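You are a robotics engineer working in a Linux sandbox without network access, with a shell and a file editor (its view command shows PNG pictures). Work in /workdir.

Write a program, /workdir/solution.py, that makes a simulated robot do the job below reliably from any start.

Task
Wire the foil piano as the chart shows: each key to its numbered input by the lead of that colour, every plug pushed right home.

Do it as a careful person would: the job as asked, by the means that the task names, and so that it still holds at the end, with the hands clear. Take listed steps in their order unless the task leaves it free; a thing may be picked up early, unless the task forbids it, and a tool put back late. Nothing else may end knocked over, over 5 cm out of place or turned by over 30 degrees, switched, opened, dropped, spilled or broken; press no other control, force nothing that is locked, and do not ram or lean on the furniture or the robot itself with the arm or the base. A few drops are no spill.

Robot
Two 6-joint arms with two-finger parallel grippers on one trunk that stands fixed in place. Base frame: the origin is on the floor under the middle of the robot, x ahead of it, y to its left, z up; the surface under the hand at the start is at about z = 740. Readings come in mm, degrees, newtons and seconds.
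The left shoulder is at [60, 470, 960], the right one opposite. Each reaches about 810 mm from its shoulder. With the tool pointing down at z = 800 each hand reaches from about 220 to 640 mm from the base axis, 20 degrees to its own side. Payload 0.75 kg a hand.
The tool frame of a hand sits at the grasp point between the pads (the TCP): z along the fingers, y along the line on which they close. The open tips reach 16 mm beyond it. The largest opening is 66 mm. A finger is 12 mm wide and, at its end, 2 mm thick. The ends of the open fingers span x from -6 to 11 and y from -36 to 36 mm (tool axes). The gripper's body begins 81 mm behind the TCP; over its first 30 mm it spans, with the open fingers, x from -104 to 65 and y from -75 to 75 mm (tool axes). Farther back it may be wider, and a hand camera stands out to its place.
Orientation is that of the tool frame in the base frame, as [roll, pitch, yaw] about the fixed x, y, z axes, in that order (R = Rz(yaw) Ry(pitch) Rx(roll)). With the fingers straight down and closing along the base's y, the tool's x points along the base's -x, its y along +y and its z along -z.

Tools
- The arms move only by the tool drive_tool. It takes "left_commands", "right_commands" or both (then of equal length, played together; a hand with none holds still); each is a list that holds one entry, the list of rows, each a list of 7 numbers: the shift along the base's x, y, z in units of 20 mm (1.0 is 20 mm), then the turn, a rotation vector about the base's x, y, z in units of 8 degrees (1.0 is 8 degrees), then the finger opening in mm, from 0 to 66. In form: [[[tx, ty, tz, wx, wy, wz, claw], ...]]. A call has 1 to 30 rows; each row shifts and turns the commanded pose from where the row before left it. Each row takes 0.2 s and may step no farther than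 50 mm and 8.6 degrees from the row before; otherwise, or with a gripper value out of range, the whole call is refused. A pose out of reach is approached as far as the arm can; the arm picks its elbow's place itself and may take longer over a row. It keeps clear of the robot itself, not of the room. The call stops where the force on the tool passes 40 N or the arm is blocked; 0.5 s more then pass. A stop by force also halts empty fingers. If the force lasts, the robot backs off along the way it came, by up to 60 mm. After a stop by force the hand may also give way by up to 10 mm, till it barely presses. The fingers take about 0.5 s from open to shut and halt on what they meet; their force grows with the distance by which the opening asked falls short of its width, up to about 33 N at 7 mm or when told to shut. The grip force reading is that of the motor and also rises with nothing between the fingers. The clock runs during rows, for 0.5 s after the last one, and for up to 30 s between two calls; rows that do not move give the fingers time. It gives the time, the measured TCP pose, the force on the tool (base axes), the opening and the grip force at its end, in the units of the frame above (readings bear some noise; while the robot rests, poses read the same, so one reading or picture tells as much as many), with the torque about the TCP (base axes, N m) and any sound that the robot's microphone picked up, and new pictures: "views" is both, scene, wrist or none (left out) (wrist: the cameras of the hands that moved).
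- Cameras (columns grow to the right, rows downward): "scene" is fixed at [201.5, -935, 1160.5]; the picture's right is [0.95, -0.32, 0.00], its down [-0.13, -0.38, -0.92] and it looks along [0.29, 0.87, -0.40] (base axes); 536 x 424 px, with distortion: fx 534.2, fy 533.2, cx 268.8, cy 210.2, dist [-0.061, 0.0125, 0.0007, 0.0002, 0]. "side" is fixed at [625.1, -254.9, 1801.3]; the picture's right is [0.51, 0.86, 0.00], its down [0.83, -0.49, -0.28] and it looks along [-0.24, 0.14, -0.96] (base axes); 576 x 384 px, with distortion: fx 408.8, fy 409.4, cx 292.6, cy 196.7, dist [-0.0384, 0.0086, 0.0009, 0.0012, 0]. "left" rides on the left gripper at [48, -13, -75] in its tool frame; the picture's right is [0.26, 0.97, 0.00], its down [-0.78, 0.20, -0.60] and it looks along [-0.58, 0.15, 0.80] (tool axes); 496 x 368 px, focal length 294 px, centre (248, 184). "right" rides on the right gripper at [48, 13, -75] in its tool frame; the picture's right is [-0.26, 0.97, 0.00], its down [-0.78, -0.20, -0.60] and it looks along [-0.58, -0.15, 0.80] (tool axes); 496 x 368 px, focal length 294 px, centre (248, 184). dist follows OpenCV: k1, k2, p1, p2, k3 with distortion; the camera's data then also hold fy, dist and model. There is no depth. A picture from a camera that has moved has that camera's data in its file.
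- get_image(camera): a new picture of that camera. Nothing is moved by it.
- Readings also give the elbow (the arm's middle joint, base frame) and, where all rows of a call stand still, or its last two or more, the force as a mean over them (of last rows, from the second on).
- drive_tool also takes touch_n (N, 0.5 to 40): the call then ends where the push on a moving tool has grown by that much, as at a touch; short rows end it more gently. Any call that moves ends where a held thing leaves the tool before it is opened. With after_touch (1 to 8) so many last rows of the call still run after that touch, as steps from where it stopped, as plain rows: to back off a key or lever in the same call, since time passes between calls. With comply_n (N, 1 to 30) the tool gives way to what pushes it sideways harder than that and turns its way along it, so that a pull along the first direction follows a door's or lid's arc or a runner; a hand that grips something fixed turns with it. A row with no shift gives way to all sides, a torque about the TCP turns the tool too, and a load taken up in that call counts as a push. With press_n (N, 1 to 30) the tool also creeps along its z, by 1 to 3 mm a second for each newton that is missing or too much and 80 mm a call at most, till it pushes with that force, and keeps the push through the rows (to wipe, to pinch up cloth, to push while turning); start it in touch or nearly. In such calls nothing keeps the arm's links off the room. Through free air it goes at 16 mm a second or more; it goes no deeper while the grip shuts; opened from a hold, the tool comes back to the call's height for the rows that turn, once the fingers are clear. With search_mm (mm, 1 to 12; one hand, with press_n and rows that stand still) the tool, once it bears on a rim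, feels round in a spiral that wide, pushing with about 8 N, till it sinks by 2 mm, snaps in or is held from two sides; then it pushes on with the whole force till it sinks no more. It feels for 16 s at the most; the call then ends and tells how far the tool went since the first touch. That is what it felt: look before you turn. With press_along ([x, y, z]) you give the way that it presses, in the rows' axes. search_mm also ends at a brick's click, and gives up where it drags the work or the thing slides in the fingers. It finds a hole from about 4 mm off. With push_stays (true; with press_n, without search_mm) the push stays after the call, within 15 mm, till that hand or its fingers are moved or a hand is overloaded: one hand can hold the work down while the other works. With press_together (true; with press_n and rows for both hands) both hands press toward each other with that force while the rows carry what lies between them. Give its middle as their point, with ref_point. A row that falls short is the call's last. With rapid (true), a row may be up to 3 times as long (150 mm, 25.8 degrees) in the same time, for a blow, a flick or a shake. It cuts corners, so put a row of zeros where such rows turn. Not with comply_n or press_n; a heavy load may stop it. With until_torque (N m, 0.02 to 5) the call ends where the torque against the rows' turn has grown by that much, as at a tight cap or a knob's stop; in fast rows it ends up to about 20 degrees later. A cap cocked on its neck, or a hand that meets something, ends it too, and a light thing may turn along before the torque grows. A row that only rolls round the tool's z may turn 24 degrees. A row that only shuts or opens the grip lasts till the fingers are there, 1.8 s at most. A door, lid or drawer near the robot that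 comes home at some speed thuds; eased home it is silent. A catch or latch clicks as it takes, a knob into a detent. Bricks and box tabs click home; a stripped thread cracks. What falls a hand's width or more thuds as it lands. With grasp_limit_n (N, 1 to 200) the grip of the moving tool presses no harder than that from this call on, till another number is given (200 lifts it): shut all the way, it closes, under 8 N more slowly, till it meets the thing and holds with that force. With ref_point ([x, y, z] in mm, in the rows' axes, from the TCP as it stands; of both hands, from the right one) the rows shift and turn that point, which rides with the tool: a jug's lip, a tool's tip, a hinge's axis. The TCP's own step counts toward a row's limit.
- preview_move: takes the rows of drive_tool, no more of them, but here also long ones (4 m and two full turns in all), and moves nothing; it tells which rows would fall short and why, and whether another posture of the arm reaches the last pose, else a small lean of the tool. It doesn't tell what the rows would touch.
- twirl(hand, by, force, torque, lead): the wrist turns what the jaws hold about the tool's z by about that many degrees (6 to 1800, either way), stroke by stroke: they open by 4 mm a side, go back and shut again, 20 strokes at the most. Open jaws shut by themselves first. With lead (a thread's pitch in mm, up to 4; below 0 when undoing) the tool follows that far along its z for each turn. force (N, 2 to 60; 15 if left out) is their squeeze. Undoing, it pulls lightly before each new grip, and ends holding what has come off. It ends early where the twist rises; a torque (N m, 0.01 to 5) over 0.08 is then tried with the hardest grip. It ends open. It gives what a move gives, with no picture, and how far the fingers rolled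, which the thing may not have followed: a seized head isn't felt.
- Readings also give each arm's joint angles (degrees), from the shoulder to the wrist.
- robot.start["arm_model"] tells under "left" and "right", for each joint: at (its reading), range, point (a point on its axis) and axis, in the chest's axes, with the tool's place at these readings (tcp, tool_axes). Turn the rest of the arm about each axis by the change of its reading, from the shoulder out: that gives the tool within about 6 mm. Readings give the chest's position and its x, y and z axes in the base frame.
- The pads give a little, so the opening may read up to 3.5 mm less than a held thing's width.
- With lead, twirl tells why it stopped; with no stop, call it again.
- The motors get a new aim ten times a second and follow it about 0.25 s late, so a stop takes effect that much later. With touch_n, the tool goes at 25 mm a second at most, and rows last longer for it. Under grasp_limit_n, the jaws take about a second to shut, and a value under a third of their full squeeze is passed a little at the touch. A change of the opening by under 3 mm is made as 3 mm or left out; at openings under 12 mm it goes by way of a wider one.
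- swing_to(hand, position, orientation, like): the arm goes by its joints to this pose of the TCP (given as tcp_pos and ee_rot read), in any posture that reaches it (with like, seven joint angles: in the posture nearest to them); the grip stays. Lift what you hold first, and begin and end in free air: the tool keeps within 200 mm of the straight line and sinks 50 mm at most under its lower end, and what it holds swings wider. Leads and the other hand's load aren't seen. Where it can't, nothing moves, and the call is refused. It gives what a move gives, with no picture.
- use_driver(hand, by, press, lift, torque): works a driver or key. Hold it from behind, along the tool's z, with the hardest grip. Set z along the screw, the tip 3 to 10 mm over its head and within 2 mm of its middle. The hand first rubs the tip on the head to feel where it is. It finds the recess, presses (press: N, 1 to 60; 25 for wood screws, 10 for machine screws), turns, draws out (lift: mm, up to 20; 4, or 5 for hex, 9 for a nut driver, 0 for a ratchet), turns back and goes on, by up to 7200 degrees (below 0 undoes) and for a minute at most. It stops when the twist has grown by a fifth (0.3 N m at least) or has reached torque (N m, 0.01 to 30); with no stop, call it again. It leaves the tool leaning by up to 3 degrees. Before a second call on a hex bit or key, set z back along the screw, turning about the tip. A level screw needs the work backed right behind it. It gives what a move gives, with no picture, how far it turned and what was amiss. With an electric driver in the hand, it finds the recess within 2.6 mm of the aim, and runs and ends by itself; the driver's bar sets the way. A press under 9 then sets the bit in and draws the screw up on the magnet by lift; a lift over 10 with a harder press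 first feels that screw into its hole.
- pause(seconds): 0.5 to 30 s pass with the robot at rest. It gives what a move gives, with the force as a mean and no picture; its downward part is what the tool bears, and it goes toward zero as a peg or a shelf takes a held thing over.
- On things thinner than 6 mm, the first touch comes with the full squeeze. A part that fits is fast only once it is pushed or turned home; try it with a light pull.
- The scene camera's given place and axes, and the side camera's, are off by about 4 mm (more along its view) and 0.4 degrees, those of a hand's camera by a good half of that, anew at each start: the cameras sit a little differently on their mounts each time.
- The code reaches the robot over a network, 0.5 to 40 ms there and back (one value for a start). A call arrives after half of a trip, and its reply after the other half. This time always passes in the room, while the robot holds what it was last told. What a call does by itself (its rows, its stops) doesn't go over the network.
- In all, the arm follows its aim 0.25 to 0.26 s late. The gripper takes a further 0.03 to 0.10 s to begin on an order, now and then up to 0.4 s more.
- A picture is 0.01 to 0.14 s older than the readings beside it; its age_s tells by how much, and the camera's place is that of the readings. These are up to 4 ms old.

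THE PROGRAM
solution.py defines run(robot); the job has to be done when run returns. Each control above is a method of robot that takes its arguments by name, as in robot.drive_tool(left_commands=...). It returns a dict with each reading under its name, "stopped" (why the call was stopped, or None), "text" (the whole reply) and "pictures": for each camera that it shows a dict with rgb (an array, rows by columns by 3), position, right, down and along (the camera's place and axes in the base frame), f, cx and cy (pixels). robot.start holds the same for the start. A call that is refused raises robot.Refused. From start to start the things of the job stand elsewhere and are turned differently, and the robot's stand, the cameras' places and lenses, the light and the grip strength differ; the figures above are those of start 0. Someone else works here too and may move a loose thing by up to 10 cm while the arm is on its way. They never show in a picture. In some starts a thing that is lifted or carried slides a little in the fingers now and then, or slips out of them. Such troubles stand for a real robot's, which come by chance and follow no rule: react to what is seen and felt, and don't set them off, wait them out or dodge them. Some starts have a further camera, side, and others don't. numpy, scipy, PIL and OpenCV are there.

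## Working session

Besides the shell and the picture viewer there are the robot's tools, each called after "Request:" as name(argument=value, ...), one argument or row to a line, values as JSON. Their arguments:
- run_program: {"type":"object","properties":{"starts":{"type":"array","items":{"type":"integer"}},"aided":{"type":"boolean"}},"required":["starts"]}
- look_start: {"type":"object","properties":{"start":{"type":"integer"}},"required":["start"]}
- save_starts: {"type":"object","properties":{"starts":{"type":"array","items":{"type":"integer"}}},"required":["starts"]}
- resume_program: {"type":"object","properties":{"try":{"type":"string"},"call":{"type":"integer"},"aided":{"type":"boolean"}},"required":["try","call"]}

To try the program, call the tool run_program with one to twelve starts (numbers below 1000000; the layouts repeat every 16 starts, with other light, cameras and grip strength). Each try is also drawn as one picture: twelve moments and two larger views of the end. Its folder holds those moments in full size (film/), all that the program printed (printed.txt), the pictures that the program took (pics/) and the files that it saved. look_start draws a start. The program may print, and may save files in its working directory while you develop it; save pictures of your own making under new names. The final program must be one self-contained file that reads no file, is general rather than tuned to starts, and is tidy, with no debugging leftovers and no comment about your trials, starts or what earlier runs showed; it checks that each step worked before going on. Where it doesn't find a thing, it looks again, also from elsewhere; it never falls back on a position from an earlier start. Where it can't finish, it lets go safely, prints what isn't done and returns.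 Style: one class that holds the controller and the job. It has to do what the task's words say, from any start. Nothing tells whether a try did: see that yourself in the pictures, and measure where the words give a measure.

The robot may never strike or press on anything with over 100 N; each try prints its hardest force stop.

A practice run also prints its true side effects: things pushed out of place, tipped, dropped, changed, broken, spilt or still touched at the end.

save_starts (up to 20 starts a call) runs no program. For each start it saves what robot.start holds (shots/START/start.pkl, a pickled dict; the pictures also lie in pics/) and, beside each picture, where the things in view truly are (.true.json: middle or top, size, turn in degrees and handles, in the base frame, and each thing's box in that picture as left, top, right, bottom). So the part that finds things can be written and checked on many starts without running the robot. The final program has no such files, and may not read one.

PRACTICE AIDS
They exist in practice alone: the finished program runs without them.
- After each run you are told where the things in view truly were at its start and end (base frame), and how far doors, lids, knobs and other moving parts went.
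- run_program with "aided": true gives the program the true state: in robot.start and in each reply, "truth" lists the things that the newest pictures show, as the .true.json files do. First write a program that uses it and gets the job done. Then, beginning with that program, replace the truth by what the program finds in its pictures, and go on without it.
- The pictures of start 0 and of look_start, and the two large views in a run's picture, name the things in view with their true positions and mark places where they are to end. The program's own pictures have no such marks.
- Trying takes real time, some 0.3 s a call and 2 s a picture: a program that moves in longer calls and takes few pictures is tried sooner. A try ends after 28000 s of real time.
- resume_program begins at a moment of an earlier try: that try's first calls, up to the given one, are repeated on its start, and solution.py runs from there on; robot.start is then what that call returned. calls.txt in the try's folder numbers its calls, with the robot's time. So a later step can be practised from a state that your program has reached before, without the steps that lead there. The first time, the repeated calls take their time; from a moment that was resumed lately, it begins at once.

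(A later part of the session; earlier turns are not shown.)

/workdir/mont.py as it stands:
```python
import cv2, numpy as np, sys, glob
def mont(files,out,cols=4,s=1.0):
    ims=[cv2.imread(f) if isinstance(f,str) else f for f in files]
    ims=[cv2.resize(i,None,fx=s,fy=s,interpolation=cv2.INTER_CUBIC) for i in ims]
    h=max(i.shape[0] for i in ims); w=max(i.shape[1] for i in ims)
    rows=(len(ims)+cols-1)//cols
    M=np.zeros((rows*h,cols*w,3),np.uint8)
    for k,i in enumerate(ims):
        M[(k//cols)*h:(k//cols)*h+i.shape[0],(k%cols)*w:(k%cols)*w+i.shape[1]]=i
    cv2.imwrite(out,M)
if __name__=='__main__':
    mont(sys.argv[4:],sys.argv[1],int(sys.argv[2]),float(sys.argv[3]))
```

View /workdir/v/side_a.png

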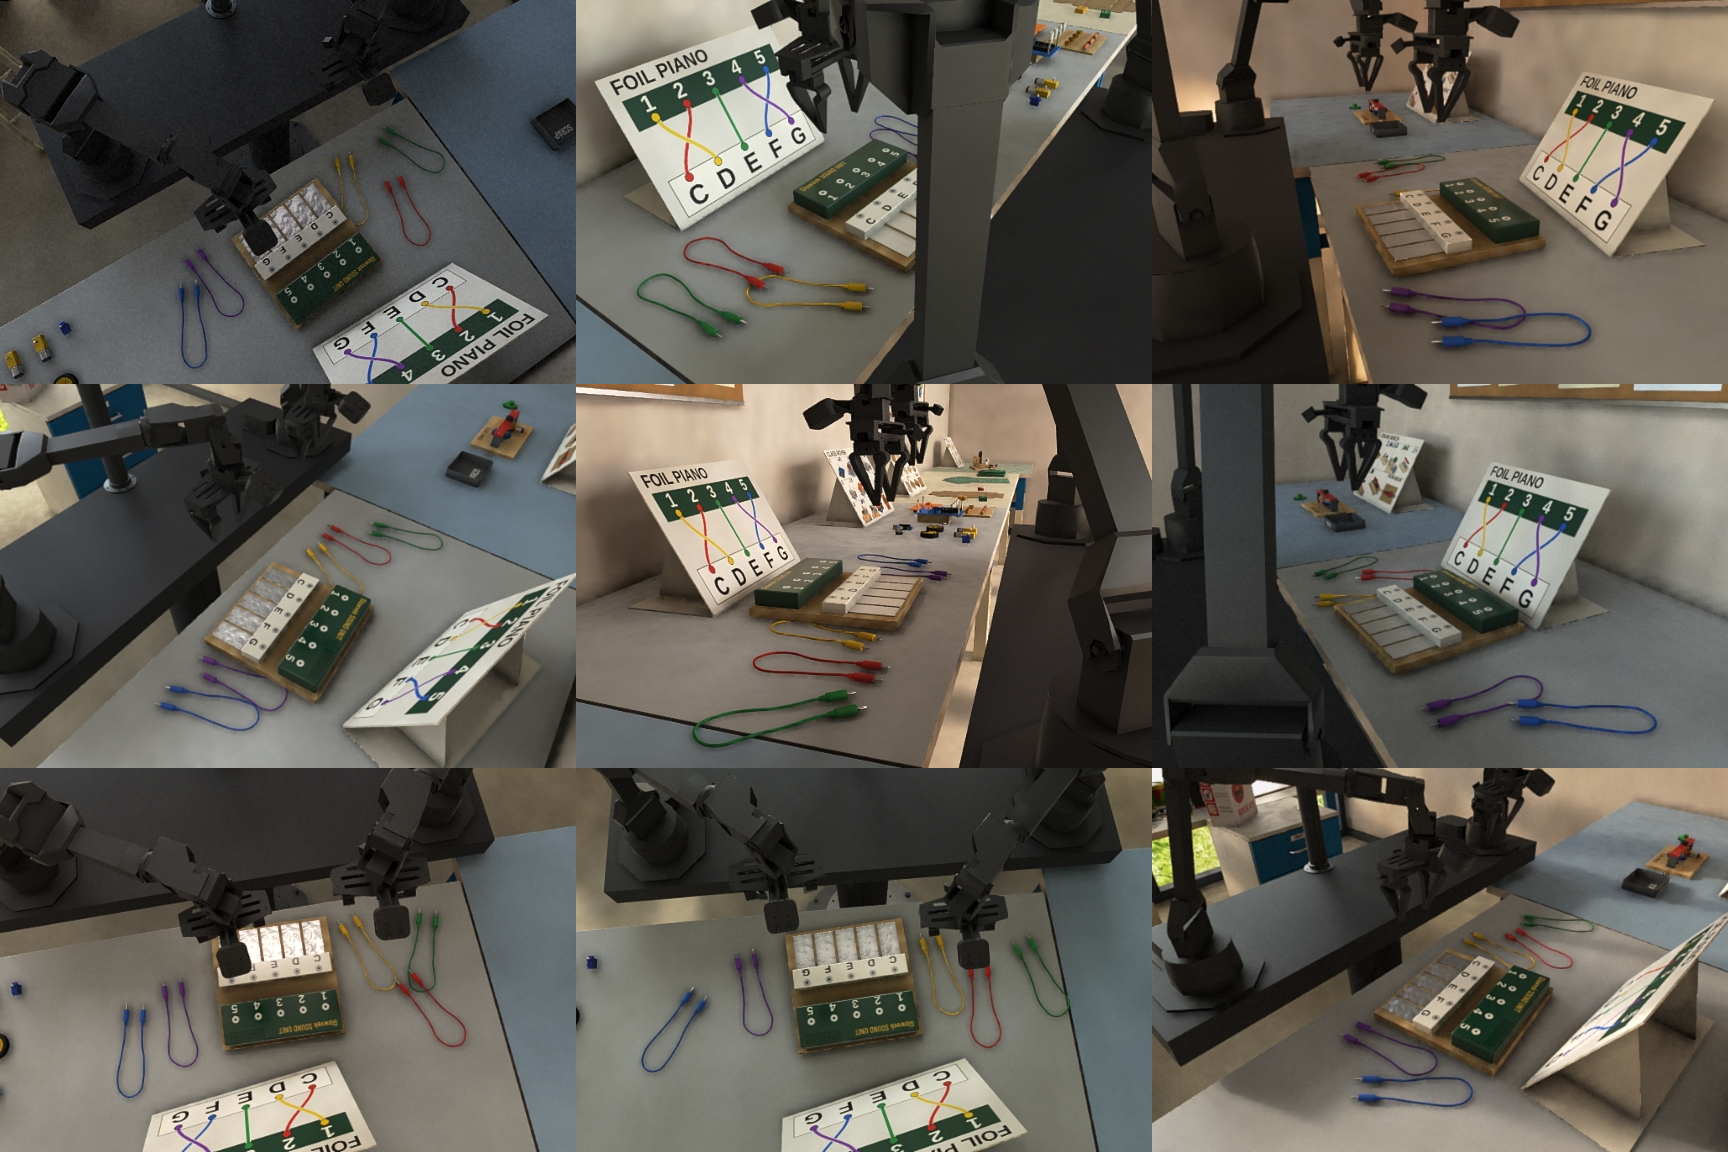

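View /workdir/v/wr_a.png

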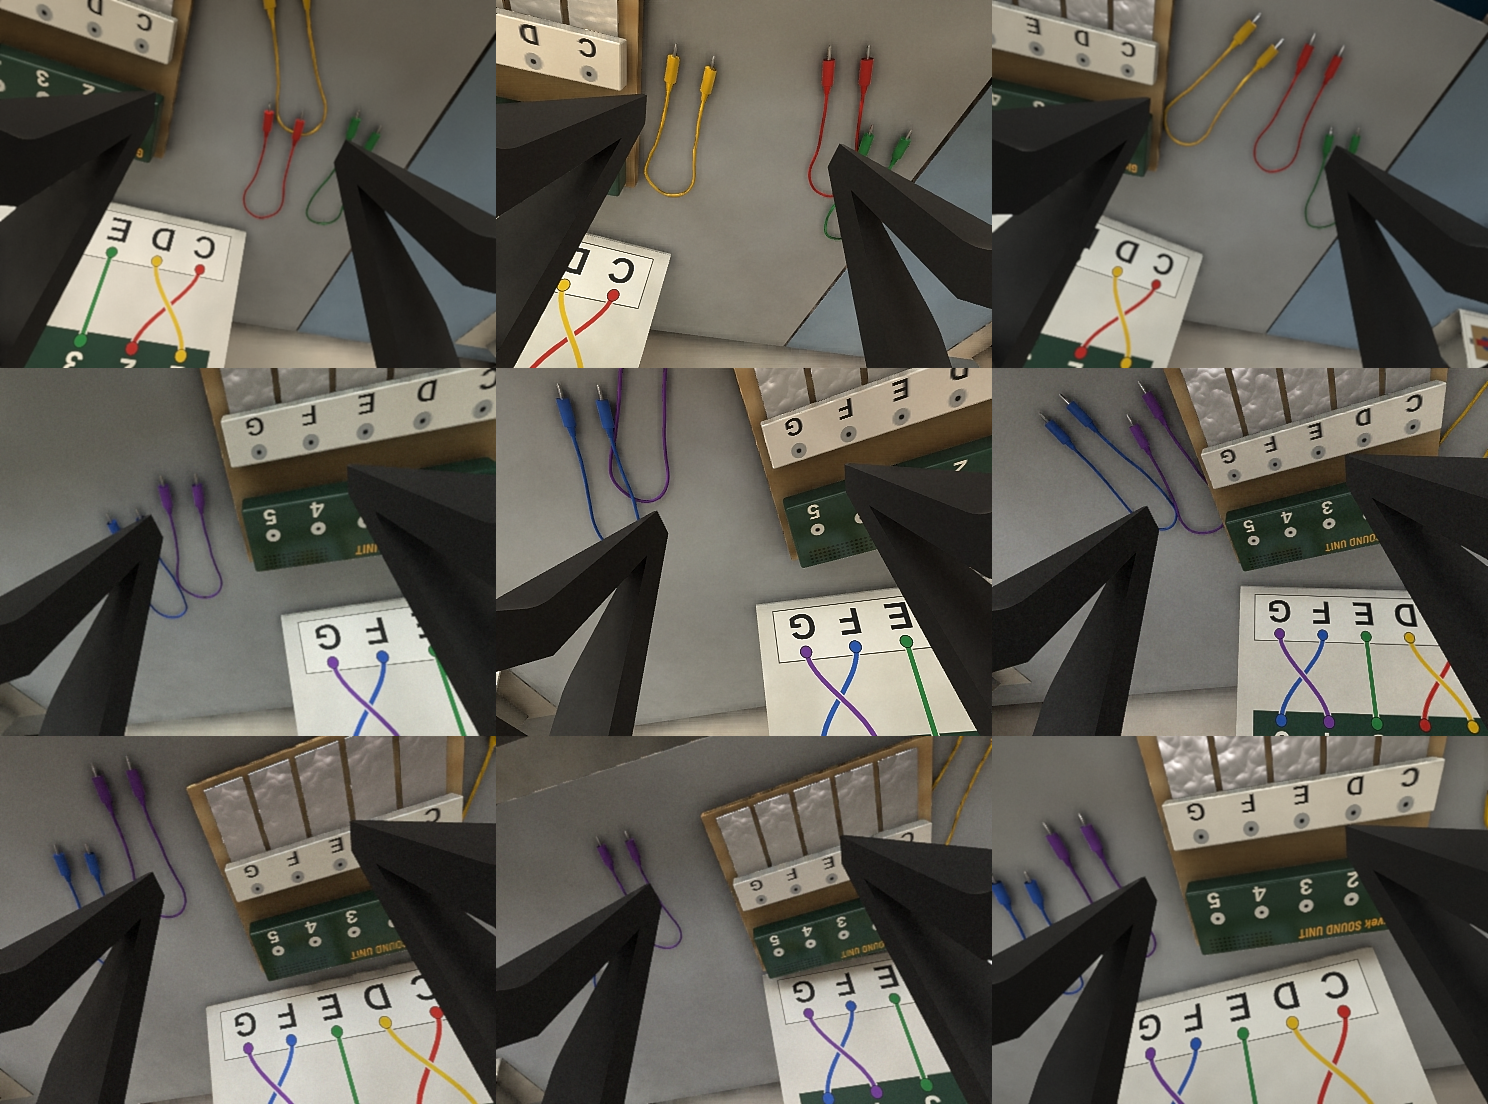

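```bash
cd /workdir; mkdir -p exp; cat > exp/lib.py <<'E'
import numpy as np, pickle, cv2, time
from scipy.spatial.transform import Rotation as Rot
np.set_printoptions(precision=1,suppress=True,linewidth=160)
def Rm(rpy): return Rot.from_euler('xyz',rpy,degrees=True).as_matrix()
def rpy(R): return Rot.from_matrix(R).as_euler('xyz',degrees=True)
def Rz(a): return Rot.from_euler('z',a,degrees=True).as_matrix()
def Ry(a): return Rot.from_euler('y',a,degrees=True).as_matrix()
DOWN=np.diag([-1.,1,-1])
def tool(yaw,tilt):
    """tilt>0: fingers point along yaw (camera side low)"""
    return Rz(yaw)@Ry(-tilt)@DOWN
class X:
    def __init__(s,robot):
        s.r=robot; s.last=robot.start; s.log=[]
        s.cmd={h:[np.array(s.last[h+'_tcp_pos'],float),Rm(s.last[h+'_ee_rot'])] for h in ('left','right')}
        s.op={h:s.last[h+'_opening'] for h in ('left','right')}
    def pose(s,h): return np.array(s.last[h+'_tcp_pos'],float),Rm(s.last[h+'_ee_rot'])
    def upd(s,r):
        l=dict(s.last); l.update(r); s.last=l
    def show(s,h,tag=''):
        l=s.last
        print(tag,'t',l['clock'],h,l[h+'_tcp_pos'],l[h+'_ee_rot'],'F',l[h+'_wrist_force'],'op',l[h+'_opening'],l[h+'_grasp_force'],'q',l[h+'_joint angles'],'stop',l['stopped'])
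    def rows(s,h,dp,dR,op=None,step=25,rstep=6,hold=0,**kw):
        w=np.degrees(Rot.from_matrix(dR).as_rotvec()); dp=np.array(dp,float)
        n=int(max(1,np.ceil(np.linalg.norm(dp)/step),np.ceil(np.linalg.norm(w)/rstep)))
        if op is not None: s.op[h]=op
        rows=[list(dp/n/20)+list(w/n/8)+[s.op[h]] for i in range(n)]+[[0]*6+[s.op[h]]]*hold
        rows=[[float(a) for a in r] for r in rows]
        while rows:
            r=s.r.drive_tool(**{h+'_commands':[rows[:30]]},**kw); rows=rows[30:]
            s.upd(r)
            if r['stopped']: break
        return r
    def go(s,h,p,R,op=None,**kw):
        p0,R0=s.pose(h)
        r=s.rows(h,np.array(p)-p0,R@R0.T,op,**kw)
        p1,R1=s.pose(h)
        s.show(h,'go'); print('     err',p1-p,np.degrees(Rot.from_matrix(R1@R.T).as_rotvec()))
        return r
    def pic(s,cam,tag=''):
        r=s.r.get_image(camera=cam); s.upd(r)
        s.log.append(dict(tag=tag,cam=cam,pic=r['pictures'][cam],state={k:v for k,v in s.last.items() if k!='pictures'}))
        return r
    def save(s): pickle.dump(s.log,open('log.pkl','wb'))
E
cat > exp/e1.py <<'E'
def run(robot):
    x=X(robot)
    print([a for a in dir(robot) if not a.startswith('_')])
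    h='right'
    r=x.rows(h,[0,0,0],np.eye(3),hold=2); x.show(h,'still'); print(r['text']); print(r.keys())
    for i in range(3):
        x.rows(h,[0,0,0],np.eye(3),hold=2); x.show(h,'still')
    r=x.pic(h,'open'); print(r['text'],r.keys())
    for op in (40,24,12,0):
        x.rows(h,[0,0,0],np.eye(3),op=op,hold=3); x.show(h); x.pic(h,'op%d'%op)
    x.op[h]=66
    x.go(h,[480,-160,930],tool(0,-30)); x.pic(h,'top')
    x.go(h,[500,-200,860],tool(0,-30)); x.pic(h,'top')
    x.go(h,[500,-120,860],tool(20,-20)); x.pic(h,'top')
    x.go(h,[480,-160,850],tool(0,0)); x.pic(h,'down')
    x.go(h,[520,-160,850],tool(0,30)); x.pic(h,'t30'); x.pic('scene');x.pic('side')
    x.go(h,[540,-160,840],tool(0,50)); x.pic(h,'t50'); x.pic('scene');x.pic('side')
    x.go(h,[400,-300,900],tool(0,0)); 
    x.go(h,[385,-386,800],tool(9,-35),op=30); x.pic(h,'plug')
    x.go(h,[378,-386,775],tool(9,-35)); x.pic(h,'plug'); x.pic('scene')
    for i in range(4):
        x.rows(h,[0,2,0],np.eye(3),hold=1); x.show(h,'y+2')
    for i in range(4):
        x.rows(h,[0,-2,0],np.eye(3),hold=1); x.show(h,'y-2')
    for i in range(4):
        x.rows(h,[0,0,2],np.eye(3),hold=1); x.show(h,'z+2')
    for i in range(4):
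        x.rows(h,[0,0,-2],np.eye(3),hold=1); x.show(h,'z-2')
    x.save()
E
cat exp/lib.py exp/e1.py > solution.py
```

```text
(no output)
```

Request:
run_program(
  starts=[0],
  aided=true,
)

```text
start 0: the program ran to its end; ended at 39 s after 51 calls; force stops 0; side effects: none; picture: runs/002_start0/film.png
truly, at the start (base frame, mm): red patch lead middle [581.0, 135.0, 743.0]; red plug middle [478.0, 174.0, 746.0], turned 80.0 degrees; red plug middle [471.0, 134.0, 746.0], turned 80.0 degrees; yellow patch lead middle [452.0, 32.0, 743.0]; yellow plug middle [359.0, 90.0, 746.0], turned 69.0 degrees; yellow plug middle [344.0, 52.0, 746.0], turned 69.0 degrees; green patch lead middle [443.0, 263.0, 743.0]; green plug middle [338.0, 231.0, 746.0], turned 117.0 degrees; green plug middle [356.0, 196.0, 746.0], turned 117.0 degrees; blue patch lead middle [544.0, -499.0, 743.0]; blue plug middle [452.0, -439.0, 746.0], turned 67.0 degrees; blue plug middle [436.0, -475.0, 746.0], turned 67.0 degrees; purple patch lead middle [485.0, -388.0, 743.0]; purple plug middle [375.0, -386.0, 746.0], turned 99.0 degrees; purple plug middle [382.0, -425.0, 746.0], turned 99.0 degrees; foil piano middle [509.0, -148.0, 767.0], turned -84.0 degrees
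truly, at the end (base frame, mm): red patch lead middle [581.0, 135.0, 743.0]; red plug middle [478.0, 174.0, 746.0], turned 80.0 degrees; red plug middle [471.0, 134.0, 746.0], turned 80.0 degrees; yellow patch lead middle [452.0, 32.0, 743.0]; yellow plug middle [359.0, 90.0, 746.0], turned 69.0 degrees; yellow plug middle [344.0, 52.0, 746.0], turned 69.0 degrees; green patch lead middle [443.0, 263.0, 743.0]; green plug middle [338.0, 231.0, 746.0], turned 117.0 degrees; green plug middle [356.0, 196.0, 746.0], turned 117.0 degrees; blue patch lead middle [544.0, -499.0, 743.0]; blue plug middle [452.0, -439.0, 746.0], turned 67.0 degrees; blue plug middle [436.0, -475.0, 746.0], turned 67.0 degrees; purple patch lead middle [485.0, -388.0, 743.0]; purple plug middle [375.0, -386.0, 746.0], turned 99.0 degrees; purple plug middle [382.0, -425.0, 746.0], turned 99.0 degrees; foil piano middle [509.0, -148.0, 767.0], turned -84.0 degrees
6.8, 777.0] [179.9, -34.5, -171.5] F [-0.9, 0.2, 0.2] op 30.0 0.1 q [13.0, 38.9, 0.0, 96.8, 2.7, 78.8, 3.1] stop None
     err [ 3.1 -0.8  2. ] [ 0.2 -0.5 -0.6]
y+2 t 25.6 right [379.9, -386.0, 775.6] [179.9, -34.7, -171.3] F [-0.9, -1.2, 0.8] op 30.0 0.0 q [13.1, 39.1, 0.0, 96.8, 2.7, 78.8, 3.1] stop None
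y+2 t 26.5 right [378.7, -384.7, 775.4] [179.9, -35.0, -171.1] F [-0.7, 0.0, 1.1] op 30.0 0.0 q [13.4, 39.3, 0.0, 96.8, 2.7, 78.9, 3.1] stop None
y+2 t 27.4 right [378.4, -382.9, 775.2] [179.8, -35.0, -170.9] F [-1.3, -0.8, 1.1] op 30.0 0.0 q [13.6, 39.3, 0.0, 96.8, 2.8, 78.9, 3.1] stop None
y+2 t 28.3 right [378.0, -380.5, 775.2] [179.7, -35.0, -170.7] F [-1.6, -1.2, 1.2] op 30.0 0.1 q [13.9, 39.3, 0.0, 96.7, 3.0, 79.0, 3.2] stop None
y-2 t 29.2 right [378.1, -380.5, 775.1] [179.7, -35.0, -170.7] F [-1.7, 0.2, 0.8] op 30.0 0.0 q [13.9, 39.3, 0.0, 96.7, 3.0, 79.0, 3.2] stop None
y-2 t 30.1 right [378.2, -380.8, 775.1] [179.7, -35.0, -170.7] F [0.3, 0.4, 0.7] op 30.0 0.0 q [13.9, 39.3, 0.0, 96.7, 2.9, 79.0, 3.2] stop None
y-2 t 31.1 right [378.4, -381.8, 775.0] [179.9, -35.0, -170.7] F [-0.6, 0.3, 0.5] op 30.0 0.0 q [13.8, 39.3, 0.0, 96.7, 2.7, 79.0, 3.2] stop None
y-2 t 32.0 right [379.1, -384.3, 774.9] [179.9, -34.9, -170.7] F [0.0, -0.6, 0.0] op 30.0 0.1 q [13.5, 39.3, 0.0, 96.7, 2.6, 78.9, 2.9] stop None
z+2 t 32.9 right [379.0, -384.4, 774.9] [179.9, -35.0, -170.7] F [0.7, 0.2, -0.8] op 30.0 0.1 q [13.5, 39.3, 0.0, 96.7, 2.6, 78.9, 2.9] stop None
z+2 t 33.8 right [378.3, -384.5, 775.1] [179.9, -35.1, -170.7] F [0.8, 0.9, -1.0] op 30.0 0.1 q [13.5, 39.3, 0.0, 96.8, 2.6, 79.0, 2.9] stop None
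z+2 t 34.7 right [377.6, -384.7, 776.0] [179.9, -35.5, -170.7] F [0.9, 0.6, -1.3] op 30.0 0.0 q [13.5, 39.3, 0.0, 96.8, 2.6, 79.4, 2.9] stop None
z+2 t 35.7 right [376.5, -385.0, 776.5] [179.9, -35.8, -170.7] F [2.6, 0.4, -2.1] op 30.0 0.0 q [13.5, 39.3, 0.0, 96.8, 2.6, 79.7, 2.9] stop None
z-2 t 36.6 right [376.5, -385.1, 776.6] [179.9, -35.8, -170.8] F [2.9, 0.8, -0.9] op 30.0 0.1 q [13.5, 39.3, 0.0, 96.8, 2.6, 79.7, 2.9] stop None
z-2 t 37.5 right [377.3, -385.0, 776.1] [179.9, -35.5, -170.8] F [1.8, 0.3, -0.6] op 30.0 0.0 q [13.5, 39.2, 0.0, 96.8, 2.6, 79.4, 2.9] stop None
z-2 t 38.4 right [377.6, -385.0, 775.9] [179.9, -35.4, -170.8] F [0.3, -0.1, -0.9] op 30.0 0.0 q [13.5, 39.2, 0.0, 96.8, 2.6, 79.3, 2.9] stop None
z-2 t 39.3 right [378.2, -384.7, 775.1] [179.9, -35.1, -170.8] F [0.1, -0.1, 0.0] op 30.0 0.2 q [13.5, 39.2, 0.0, 96.8, 2.6, 79.0, 2.9] stop None
```

```bash
cd /workdir; ls runs/002_start0 runs/002_start0/pics runs/002_start0/film | head -90 | tr '\n' ' '; head -c 7000 runs/002_start0/printed.txt; head -8 runs/002_start0/calls.txt | cut -c1-300
python3 - <<'E'
import pickle,cv2,glob
from mont import mont
L=pickle.load(open(glob.glob('runs/002_start0/**/log.pkl',recursive=True)[0],'rb'))
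ims=[l['pic']['rgb'][:,:,::-1] for l in L]
mont([i for i,l in zip(ims,L) if l['cam']=='right'][1:],'v/a.png',3)
mont([i for i,l in zip(ims,L) if l['cam']!='right'],'v/b.png',3)
E
```

```text
runs/002_start0: calls.txt film film.png log.pkl pics printed.txt solution.py  runs/002_start0/film: 00_0s.png 01_6s.png 02_13s.png 03_18s.png 04_18s.png 05_20s.png 06_20s.png 07_25s.png 08_25s.png 09_30s.png 10_36s.png 11_39s.png  runs/002_start0/pics: 000_left.json 000_left.png 000_right.json 000_right.png 000_scene.json 000_scene.png 000_side.json 000_side.png 005_right.json 005_right.png 008_right.json 008_right.png 010_right.json 010_right.png 012_right.json 012_right.png 014_right.json 014_right.png 017_right.json 017_right.png 019_right.json 019_right.png 021_right.json 021_right.png 023_right.json 023_right.png 026_right.json 026_right.png 027_scene.json 027_scene.png 028_side.json 028_side.png 030_right.json 030_right.png 031_scene.json 031_scene.png 032_side.json 032_side.png 035_right.json 035_right.png 037_right.json 037_right.png 039_scene.json 039_scene.png ['Refused', 'start']
still t 1.1 right [402.0, -247.7, 1008.4] [-179.4, -0.9, -179.8] F [1.8, 0.1, 0.0] op 65.9 0.0 q [33.0, 10.6, 0.0, 86.3, 0.0, 84.2, 32.8] stop None
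clock: 1.1
left_tcp_pos: [282.5, 62.5, 1053.9]
left_ee_rot: [178.9, -0.6, 179.8]
left_wrist_force: [0.3, 0.5, 0.6]
left_mean force: [0.18, -0.48, 0.27]
left_moment: [0.02, 0.01, 0.0]
left_opening: 65.9
left_grasp_force: 0.2
left_joint angles: [61.3, 22.8, 0.0, 59.5, 0.1, 99.0, 61.1]
left_elbow: [141.9, 319.8, 1213.1]
right_tcp_pos: [402.0, -247.7, 1008.4]
right_ee_rot: [-179.4, -0.9, -179.8]
right_wrist_force: [1.8, 0.1, 0.0]
right_mean force: [0.56, 0.79, 0.57]
right_moment: [-0.03, 0.06, -0.01]
right_opening: 65.9
right_grasp_force: 0.0
right_joint angles: [33.0, 10.6, 0.0, 86.3, 0.0, 84.2, 32.8]
right_elbow: [155.1, -408.2, 1243.9]
right joints allow a turn about the tool's z of: [140.0, -200.0]
chest position: [0.1, 0.1, 960.0]
chest axes: [[1.0, 0.0, 0.0], [0.0, 1.0, 0.0], [0.0, 0.0, 1.0]]
dict_keys(['stopped', 'text', 'clock', 'left_tcp_pos', 'left_ee_rot', 'left_wrist_force', 'left_mean force', 'left_moment', 'left_opening', 'left_grasp_force', 'left_joint angles', 'left_elbow', 'right_tcp_pos', 'right_ee_rot', 'right_wrist_force', 'right_mean force', 'right_moment', 'right_opening', 'right_grasp_force', 'right_joint angles', 'right_elbow', "right joints allow a turn about the tool's z of", 'chest position', 'chest axes', 'truth', 'pictures'])
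still t 2.3 right [401.9, -247.8, 1008.3] [-179.4, -0.9, -179.8] F [1.1, 1.2, 0.1] op 65.9 0.1 q [33.0, 10.6, 0.0, 86.3, 0.0, 84.2, 32.8] stop None
still t 3.4 right [401.9, -247.8, 1008.3] [-179.4, -0.9, -179.8] F [0.6, 0.8, 0.9] op 65.9 0.0 q [33.0, 10.6, 0.0, 86.3, 0.0, 84.2, 32.8] stop None
still t 4.5 right [401.8, -247.8, 1008.2] [-179.4, -0.9, -179.8] F [-0.1, 0.8, 0.4] op 65.9 0.1 q [33.0, 10.6, 0.0, 86.3, 0.0, 84.2, 32.8] stop None
taken dict_keys(['stopped', 'text', 'taken', 'truth', 'pictures'])
 t 6.0 right [401.3, -247.5, 1008.2] [-179.5, -1.0, -179.8] F [-0.6, -0.8, -0.1] op 40.0 0.1 q [33.0, 10.6, 0.0, 86.3, 0.2, 84.3, 32.8] stop None
 t 7.6 right [401.7, -247.4, 1008.2] [-179.5, -0.9, -179.8] F [0.6, -0.1, -0.3] op 24.1 0.0 q [33.0, 10.6, 0.0, 86.3, 0.1, 84.2, 32.8] stop None
 t 9.1 right [402.0, -247.3, 1008.1] [-179.5, -0.8, -179.8] F [0.9, 0.6, 0.8] op 11.8 0.0 q [33.0, 10.6, 0.0, 86.3, 0.1, 84.1, 32.8] stop None
 t 10.6 right [401.4, -247.3, 1008.4] [-179.6, -1.0, -179.8] F [-1.0, -0.3, 0.2] op 0.0 26.0 q [33.0, 10.6, 0.0, 86.3, 0.3, 84.2, 32.8] stop None
go t 12.6 right [468.8, -166.6, 936.6] [-179.6, -26.8, -179.9] F [-3.2, -2.4, 0.1] op 65.9 0.0 q [31.4, 60.7, 0.0, 17.8, 16.0, 124.0, 37.5] stop None
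     err [-11.2  -6.6   6.6] [-0.3 -3.2  0.3]
go t 14.1 right [497.3, -199.7, 865.9] [-179.8, -29.8, 179.1] F [-2.1, -0.1, 1.1] op 65.9 0.1 q [26.7, 69.8, 0.0, 14.2, 15.5, 122.1, 32.7] stop None
     err [-2.7  0.3  5.9] [-0.2 -0.2 -0.8]
go t 14.8 right [498.2, -200.2, 865.6] [179.9, -29.4, 179.9] F [-2.2, -0.3, 0.8] op 65.9 0.1 q [26.7, 69.9, 0.0, 13.8, 15.2, 122.1, 31.9] stop None
     err [ -1.8 -80.2   5.6] [ -1.5   9.3 -20.1]
go t 16.5 right [477.5, -160.9, 839.8] [-179.2, -1.0, -178.9] F [2.7, 3.1, -0.4] op 65.9 0.0 q [36.5, 41.5, 0.0, 69.2, -0.1, 70.6, 35.4] stop None
     err [ -2.5  -0.9 -10.2] [-0.8  1.   1.1]
go t 18.2 right [520.9, -161.2, 848.9] [-179.8, 30.1, 179.9] F [2.6, 2.1, -0.5] op 65.9 0.2 q [40.6, 34.1, 0.0, 86.6, -30.8, 40.0, 61.2] stop None
     err [ 0.9 -1.2 -1.1] [-0.2 -0.1 -0.2]
go t 19.6 right [542.6, -157.6, 854.1] [178.6, 51.3, 179.3] F [0.0, -0.2, 1.4] op 65.9 0.1 q [43.4, 34.9, 0.0, 95.2, -78.4, 32.4, 107.1] stop None
     err [ 2.6  2.4 14.1] [ 0.9 -1.3  0.4]
go t 21.9 right [401.0, -297.3, 896.6] [-179.8, -0.2, -179.7] F [1.6, 0.8, 0.0] op 65.9 0.1 q [26.9, 12.0, 0.0, 106.9, -0.1, 61.5, 26.7] stop None
     err [ 1.   2.7 -3.4] [-0.2  0.2  0.3]
go t 23.7 right [380.1, -386.3, 805.9] [179.6, -34.7, -171.4] F [-2.2, 0.2, 1.6] op 30.0 0.1 q [13.0, 35.1, 0.0, 97.0, 2.9, 82.6, 3.2] stop None
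     err [-4.9 -0.3  5.9] [ 0.4 -0.2 -0.6]
go t 24.6 right [381.1, -386.8, 777.0] [179.9, -34.5, -171.5] F [-0.9, 0.2, 0.2] op 30.0 0.1 q [13.0, 38.9, 0.0, 96.8, 2.7, 78.8, 3.1] stop None
     err [ 3.1 -0.8  2. ] [ 0.2 -0.5 -0.6]
y+2 t 25.6 right [379.9, -386.0, 775.6] [179.9, -34.7, -171.3] F [-0.9, -1.2, 0.8] op 30.0 0.0 q [13.1, 39.1, 0.0, 96.8, 2.7, 78.8, 3.1] stop None
y+2 t 26.5 right [378.7, -384.7, 775.4] [179.9, -35.0, -171.1] F [-0.7, 0.0, 1.1] op 30.0 0.0 q [13.4, 39.3, 0.0, 96.8, 2.7, 78.9, 3.1] stop None
y+2 t 27.4 right [378.4, -382.9, 775.2] [179.8, -35.0, -170.9] F [-1.3, -0.8, 1.1] op 30.0 0.0 q [13.6, 39.3, 0.0, 96.8, 2.8, 78.9, 3.1] stop None
y+2 t 28.3 right [378.0, -380.5, 775.2] [179.7, -35.0, -170.7] F [-1.6, -1.2, 1.2] op 30.0 0.1 q [13.9, 39.3, 0.0, 96.7, 3.0, 79.0, 3.2] stop None
y-2 t 29.2 right [378.1, -380.5, 775.1] [179.7, -35.0, -170.7] F [-1.7, 0.2, 0.8] op 30.0 0.0 q [13.9, 39.3, 0.0, 96.7, 3.0, 79.0, 3.2] stop None
y-2 t 30.1 right [378.2, -380.8, 775.1] [179.7, -35.0, -170.7] F [0.3, 0.4, 0.7] op 30.0 0.0 q [13.9, 39.3, 0.0, 96.7, 2.9, 79.0, 3.2] stop None
y-2 t 31.1 right [378.4, -381.8, 775.0] [179.9, -35.0, -170.7] F [-0.6, 0.3, 0.5] op 30.0 0.0 q [13.8, 39.3, 0.0, 96.7, 2.7, 79.0, 3.2] stop None
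y-2 t 32.0 right [379.1, -384.3, 774.9] [179.9, -34.9, -170.7] F [0.0, -0.6, 0.0] op 30.0 0.1 q [13.5, 39.3, 0.0, 96.7, 2.6, 78.9, 2.9] stop None
z+2 t 32.9 right [379.0, -384.4, 774.9] [179.9, -35.0, -170.7] F [0.7, 0.2, -0.8] op 30.0 0.1 q [13.5, 39.3, 0.0, 96.7, 2.6, 78.9, 2.9] stop None
z+2 t 33.8 right [378.3, -384.5, 775.1] [179.9, -35.1, -170.7] F [0.8, 0.9, -1.0] op 30.0 0.1 q [13.5, 39.3, 0.0, 96.8, 2.6, 79.0, 2.9] stop None
z+2 t 34.7 right [377.6, -384.7, 776.0] [179.9, -35.5, -170.7] F [0.9, 0.6, -1.3] op 30.0 0.0 q [13.5, 39.3, 0.0, 96.8, 2.6, 79.4, 2.9] stop None
z+2 t 35.7 right [376.5, -385.0, 776.5] [179.9, -35.8, -170.7] F [2.6, 0.4, -2.1] op 30.0 0.0 q [13.5, 39.3, 0.0, 96.8, 2.6, 79.7, 2.9] stop None
z-2 t 36.6 right [376.5, -385.1, 776.6] [179.9, -35.8, -170.8] F [2.9, 0.8, -0.9] op 30.0 0.1 q [13.5, 39.3, 0.0, 96.8, 2.6, 79.7, 2.9] stop None
z-2 t 37.5 right [377.3, -385.0, 776.1] [179.9, -35.5, -170.8] F [1.8, 0.3, -0.6] op 30.0 0.0 q [13.5, 39.2, 0.0, 96.8, 2.6, 79.4, 2.9] stop None
z-2 t 38.4 right [377.6, -385.0, 775.9] [179.9, -35.4, -170.8] F [0.3, -0.1, -0.9] op 30.0 0.0 q [13.5, 39.2, 0.0, 96.8, 2.6, 79.3, 2.9] stop None
z-2 t 39.3 right [378.2, -384.7, 775.1] [179.9, -35.1, -170.8] F [0.1, -0.1, 0.0] op 30.0 0.2 q [13.5, 39.2, 0.0, 96.8, 2.6, 79.0, 2.9] stop None
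1 1.1 s drive_tool
2 2.3 s drive_tool
3 3.4 s drive_tool
4 4.5 s drive_tool
5 4.5 s get_image
6 6.0 s drive_tool
7 6.0 s get_image
8 7.6 s drive_tool
```

View /workdir/v/a.png

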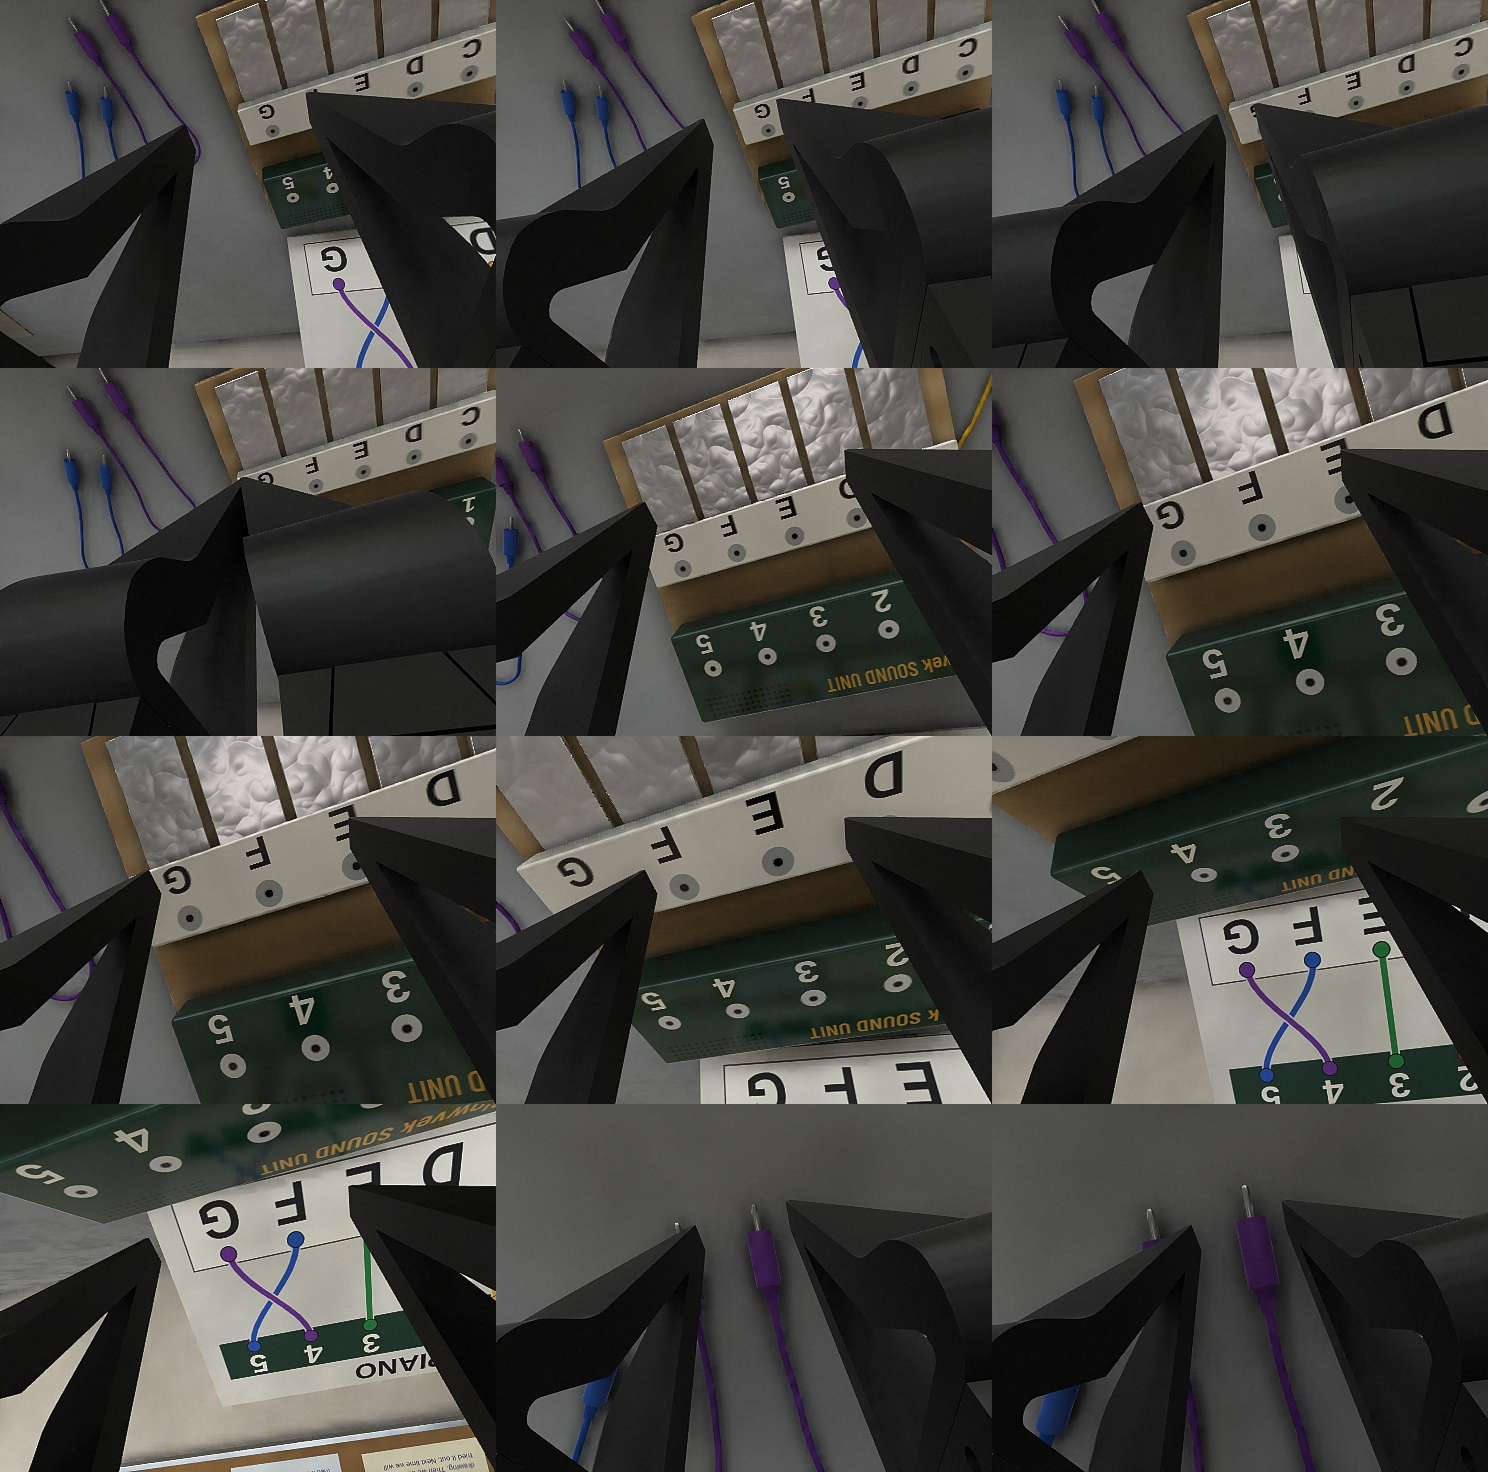

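View /workdir/v/b.png

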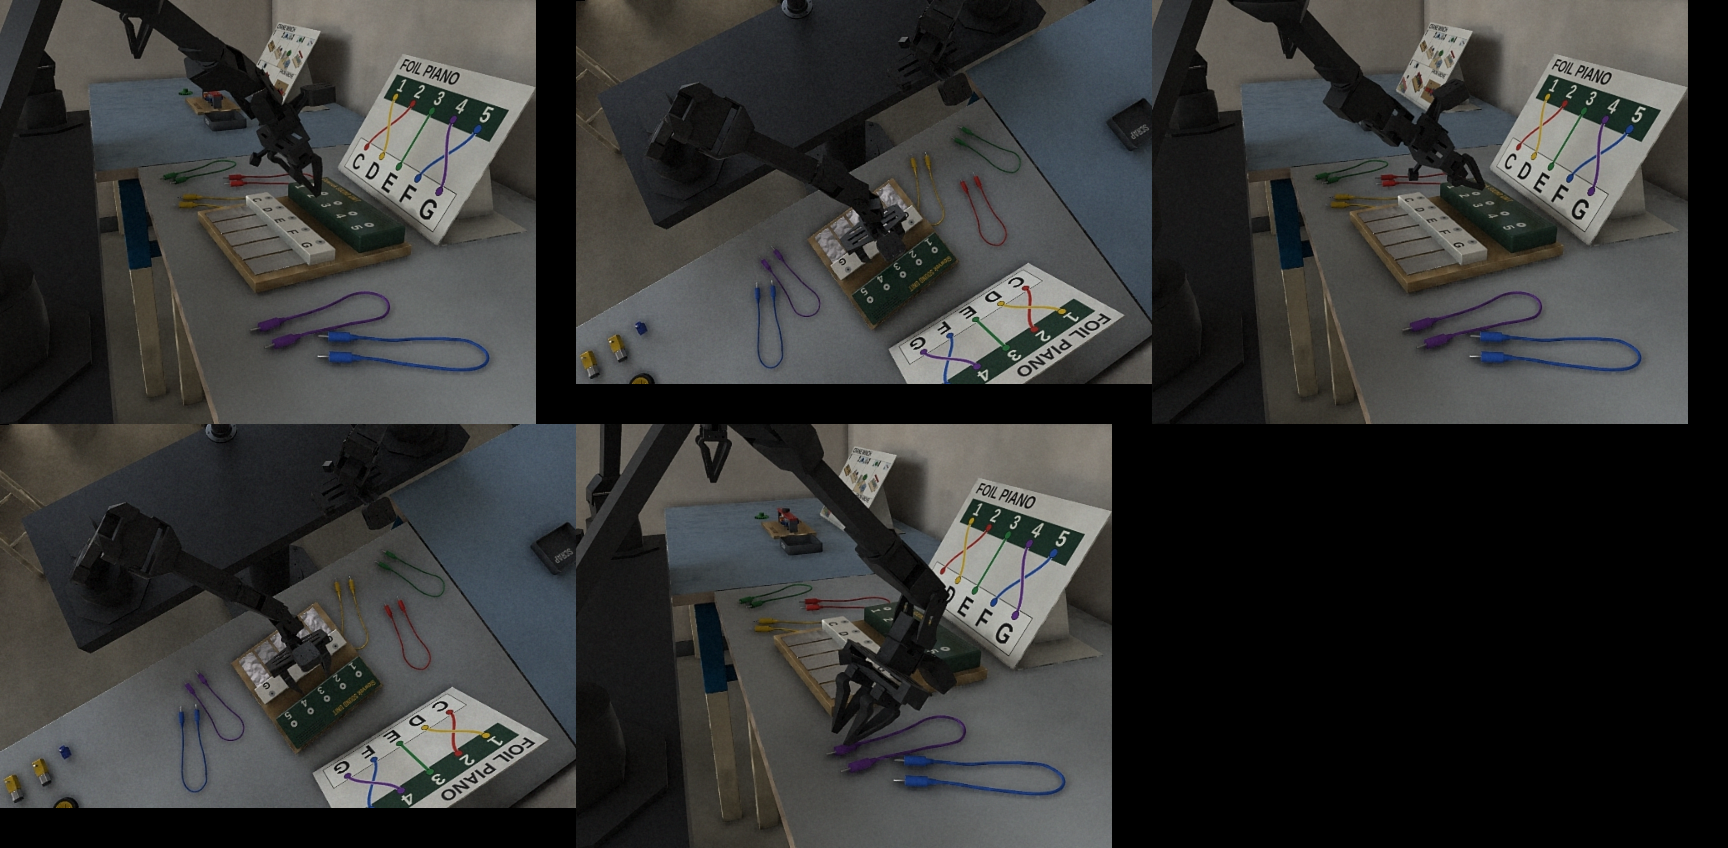

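```bash
cd /workdir; cat > geo.py <<'E'
import numpy as np, cv2, pickle, json, glob
from scipy.spatial.transform import Rotation as Rot
np.set_printoptions(precision=2,suppress=True,linewidth=170)
def camRt(p):
    R=np.array([p['right'],p['down'],p['along']],float).T
    u,_,v=np.linalg.svd(R); return u@v,np.array(p['position'],float)
def K(p): return np.array([[p['f'],0,p['cx']],[0,p.get('fy',p['f']),p['cy']],[0,0,1.]])
def proj(p,X,Rt=None):
    R,t=Rt or camRt(p); c=(np.asarray(X,float).reshape(-1,3)-t)@R
    x=c[:,:2]/c[:,2:]
    if 'dist' in p:
        k1,k2,p1,p2,k3=p['dist']; r2=(x**2).sum(1); a=1+k1*r2+k2*r2**2
        x=np.stack([x[:,0]*a+2*p1*x[:,0]*x[:,1]+p2*(r2+2*x[:,0]**2),x[:,1]*a+p1*(r2+2*x[:,1]**2)+2*p2*x[:,0]*x[:,1]],1)
    return x*[p['f'],p.get('fy',p['f'])]+[p['cx'],p['cy']]
def truth(s):
    return json.load(open(f'shots/{s}/pics/000_scene.true.json'))['things']
def piano(s):
    for f in glob.glob(f'shots/{s}/pics/*.true.json'):
        for t in json.load(open(f))['things']:
            if 'piano' in t['name']: return t
def rectify(p,c,yaw,z,half=170,res=0.5,Rt=None):
    # board frame: a forward, b left ; image: up = forward, left = left
    n=int(2*half/res); g=(np.arange(n)+.5)*res-half
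    A,B=np.meshgrid(-g,-g,indexing='ij'); y=np.radians(yaw)
    X=np.stack([c[0]+A*np.cos(y)-B*np.sin(y),c[1]+A*np.sin(y)+B*np.cos(y),A*0+z],-1)
    uv=proj(p,X,Rt).reshape(n,n,2).astype(np.float32)
    return cv2.remap(p['rgb'],uv[...,0],uv[...,1],cv2.INTER_CUBIC)
E
python3 - <<'E'
from geo import *
from mont import mont
ims=[]
for s,c in [(7,'side'),(3,'side'),(10,'scene')]:
    d=pickle.load(open(f'shots/{s}/start.pkl','rb')); t=piano(s); print(t)
    for z in (792,):
        im=rectify(d['pictures'][c],t['centre'],t['yaw']+90,z,150,0.5)[:,:,::-1].copy()
        for k in range(0,601,100):
            cv2.line(im,(k,0),(k,10),(0,255,255)); cv2.line(im,(0,k),(10,k),(0,255,255))
        ims.append(im)
mont(ims,'v/a.png',3)
L=pickle.load(open('runs/002_start0/log.pkl','rb'))
p=L[-2]['pic']; print(proj(p,[375,-386,746]))
cv2.imwrite('v/b.png',cv2.resize(p['rgb'][60:260,170:370,::-1],None,fx=4,fy=4,interpolation=cv2.INTER_CUBIC)*2)
E
```

```text
{'name': 'foil piano', 'centre': [421.0, -53.0, 766.0], 'size': [280.0, 280.0, 52.0], 'yaw': -86.0, 'tilt': 0, 'foot_top_z': [740.0, 792.0], 'box': [209, 150, 347, 286]}
{'name': 'foil piano', 'centre': [423.0, -64.0, 767.0], 'size': [280.0, 280.0, 52.0], 'yaw': -85.0, 'tilt': 0, 'foot_top_z': [740.0, 793.0], 'box': [204, 178, 374, 320]}
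{'name': 'foil piano', 'centre': [457.0, -115.0, 766.0], 'size': [280.0, 280.0, 52.0], 'yaw': -80.0, 'tilt': 0, 'foot_top_z': [740.0, 792.0], 'box': [254, 181, 354, 283]}
[[261.1 150.8]]
```

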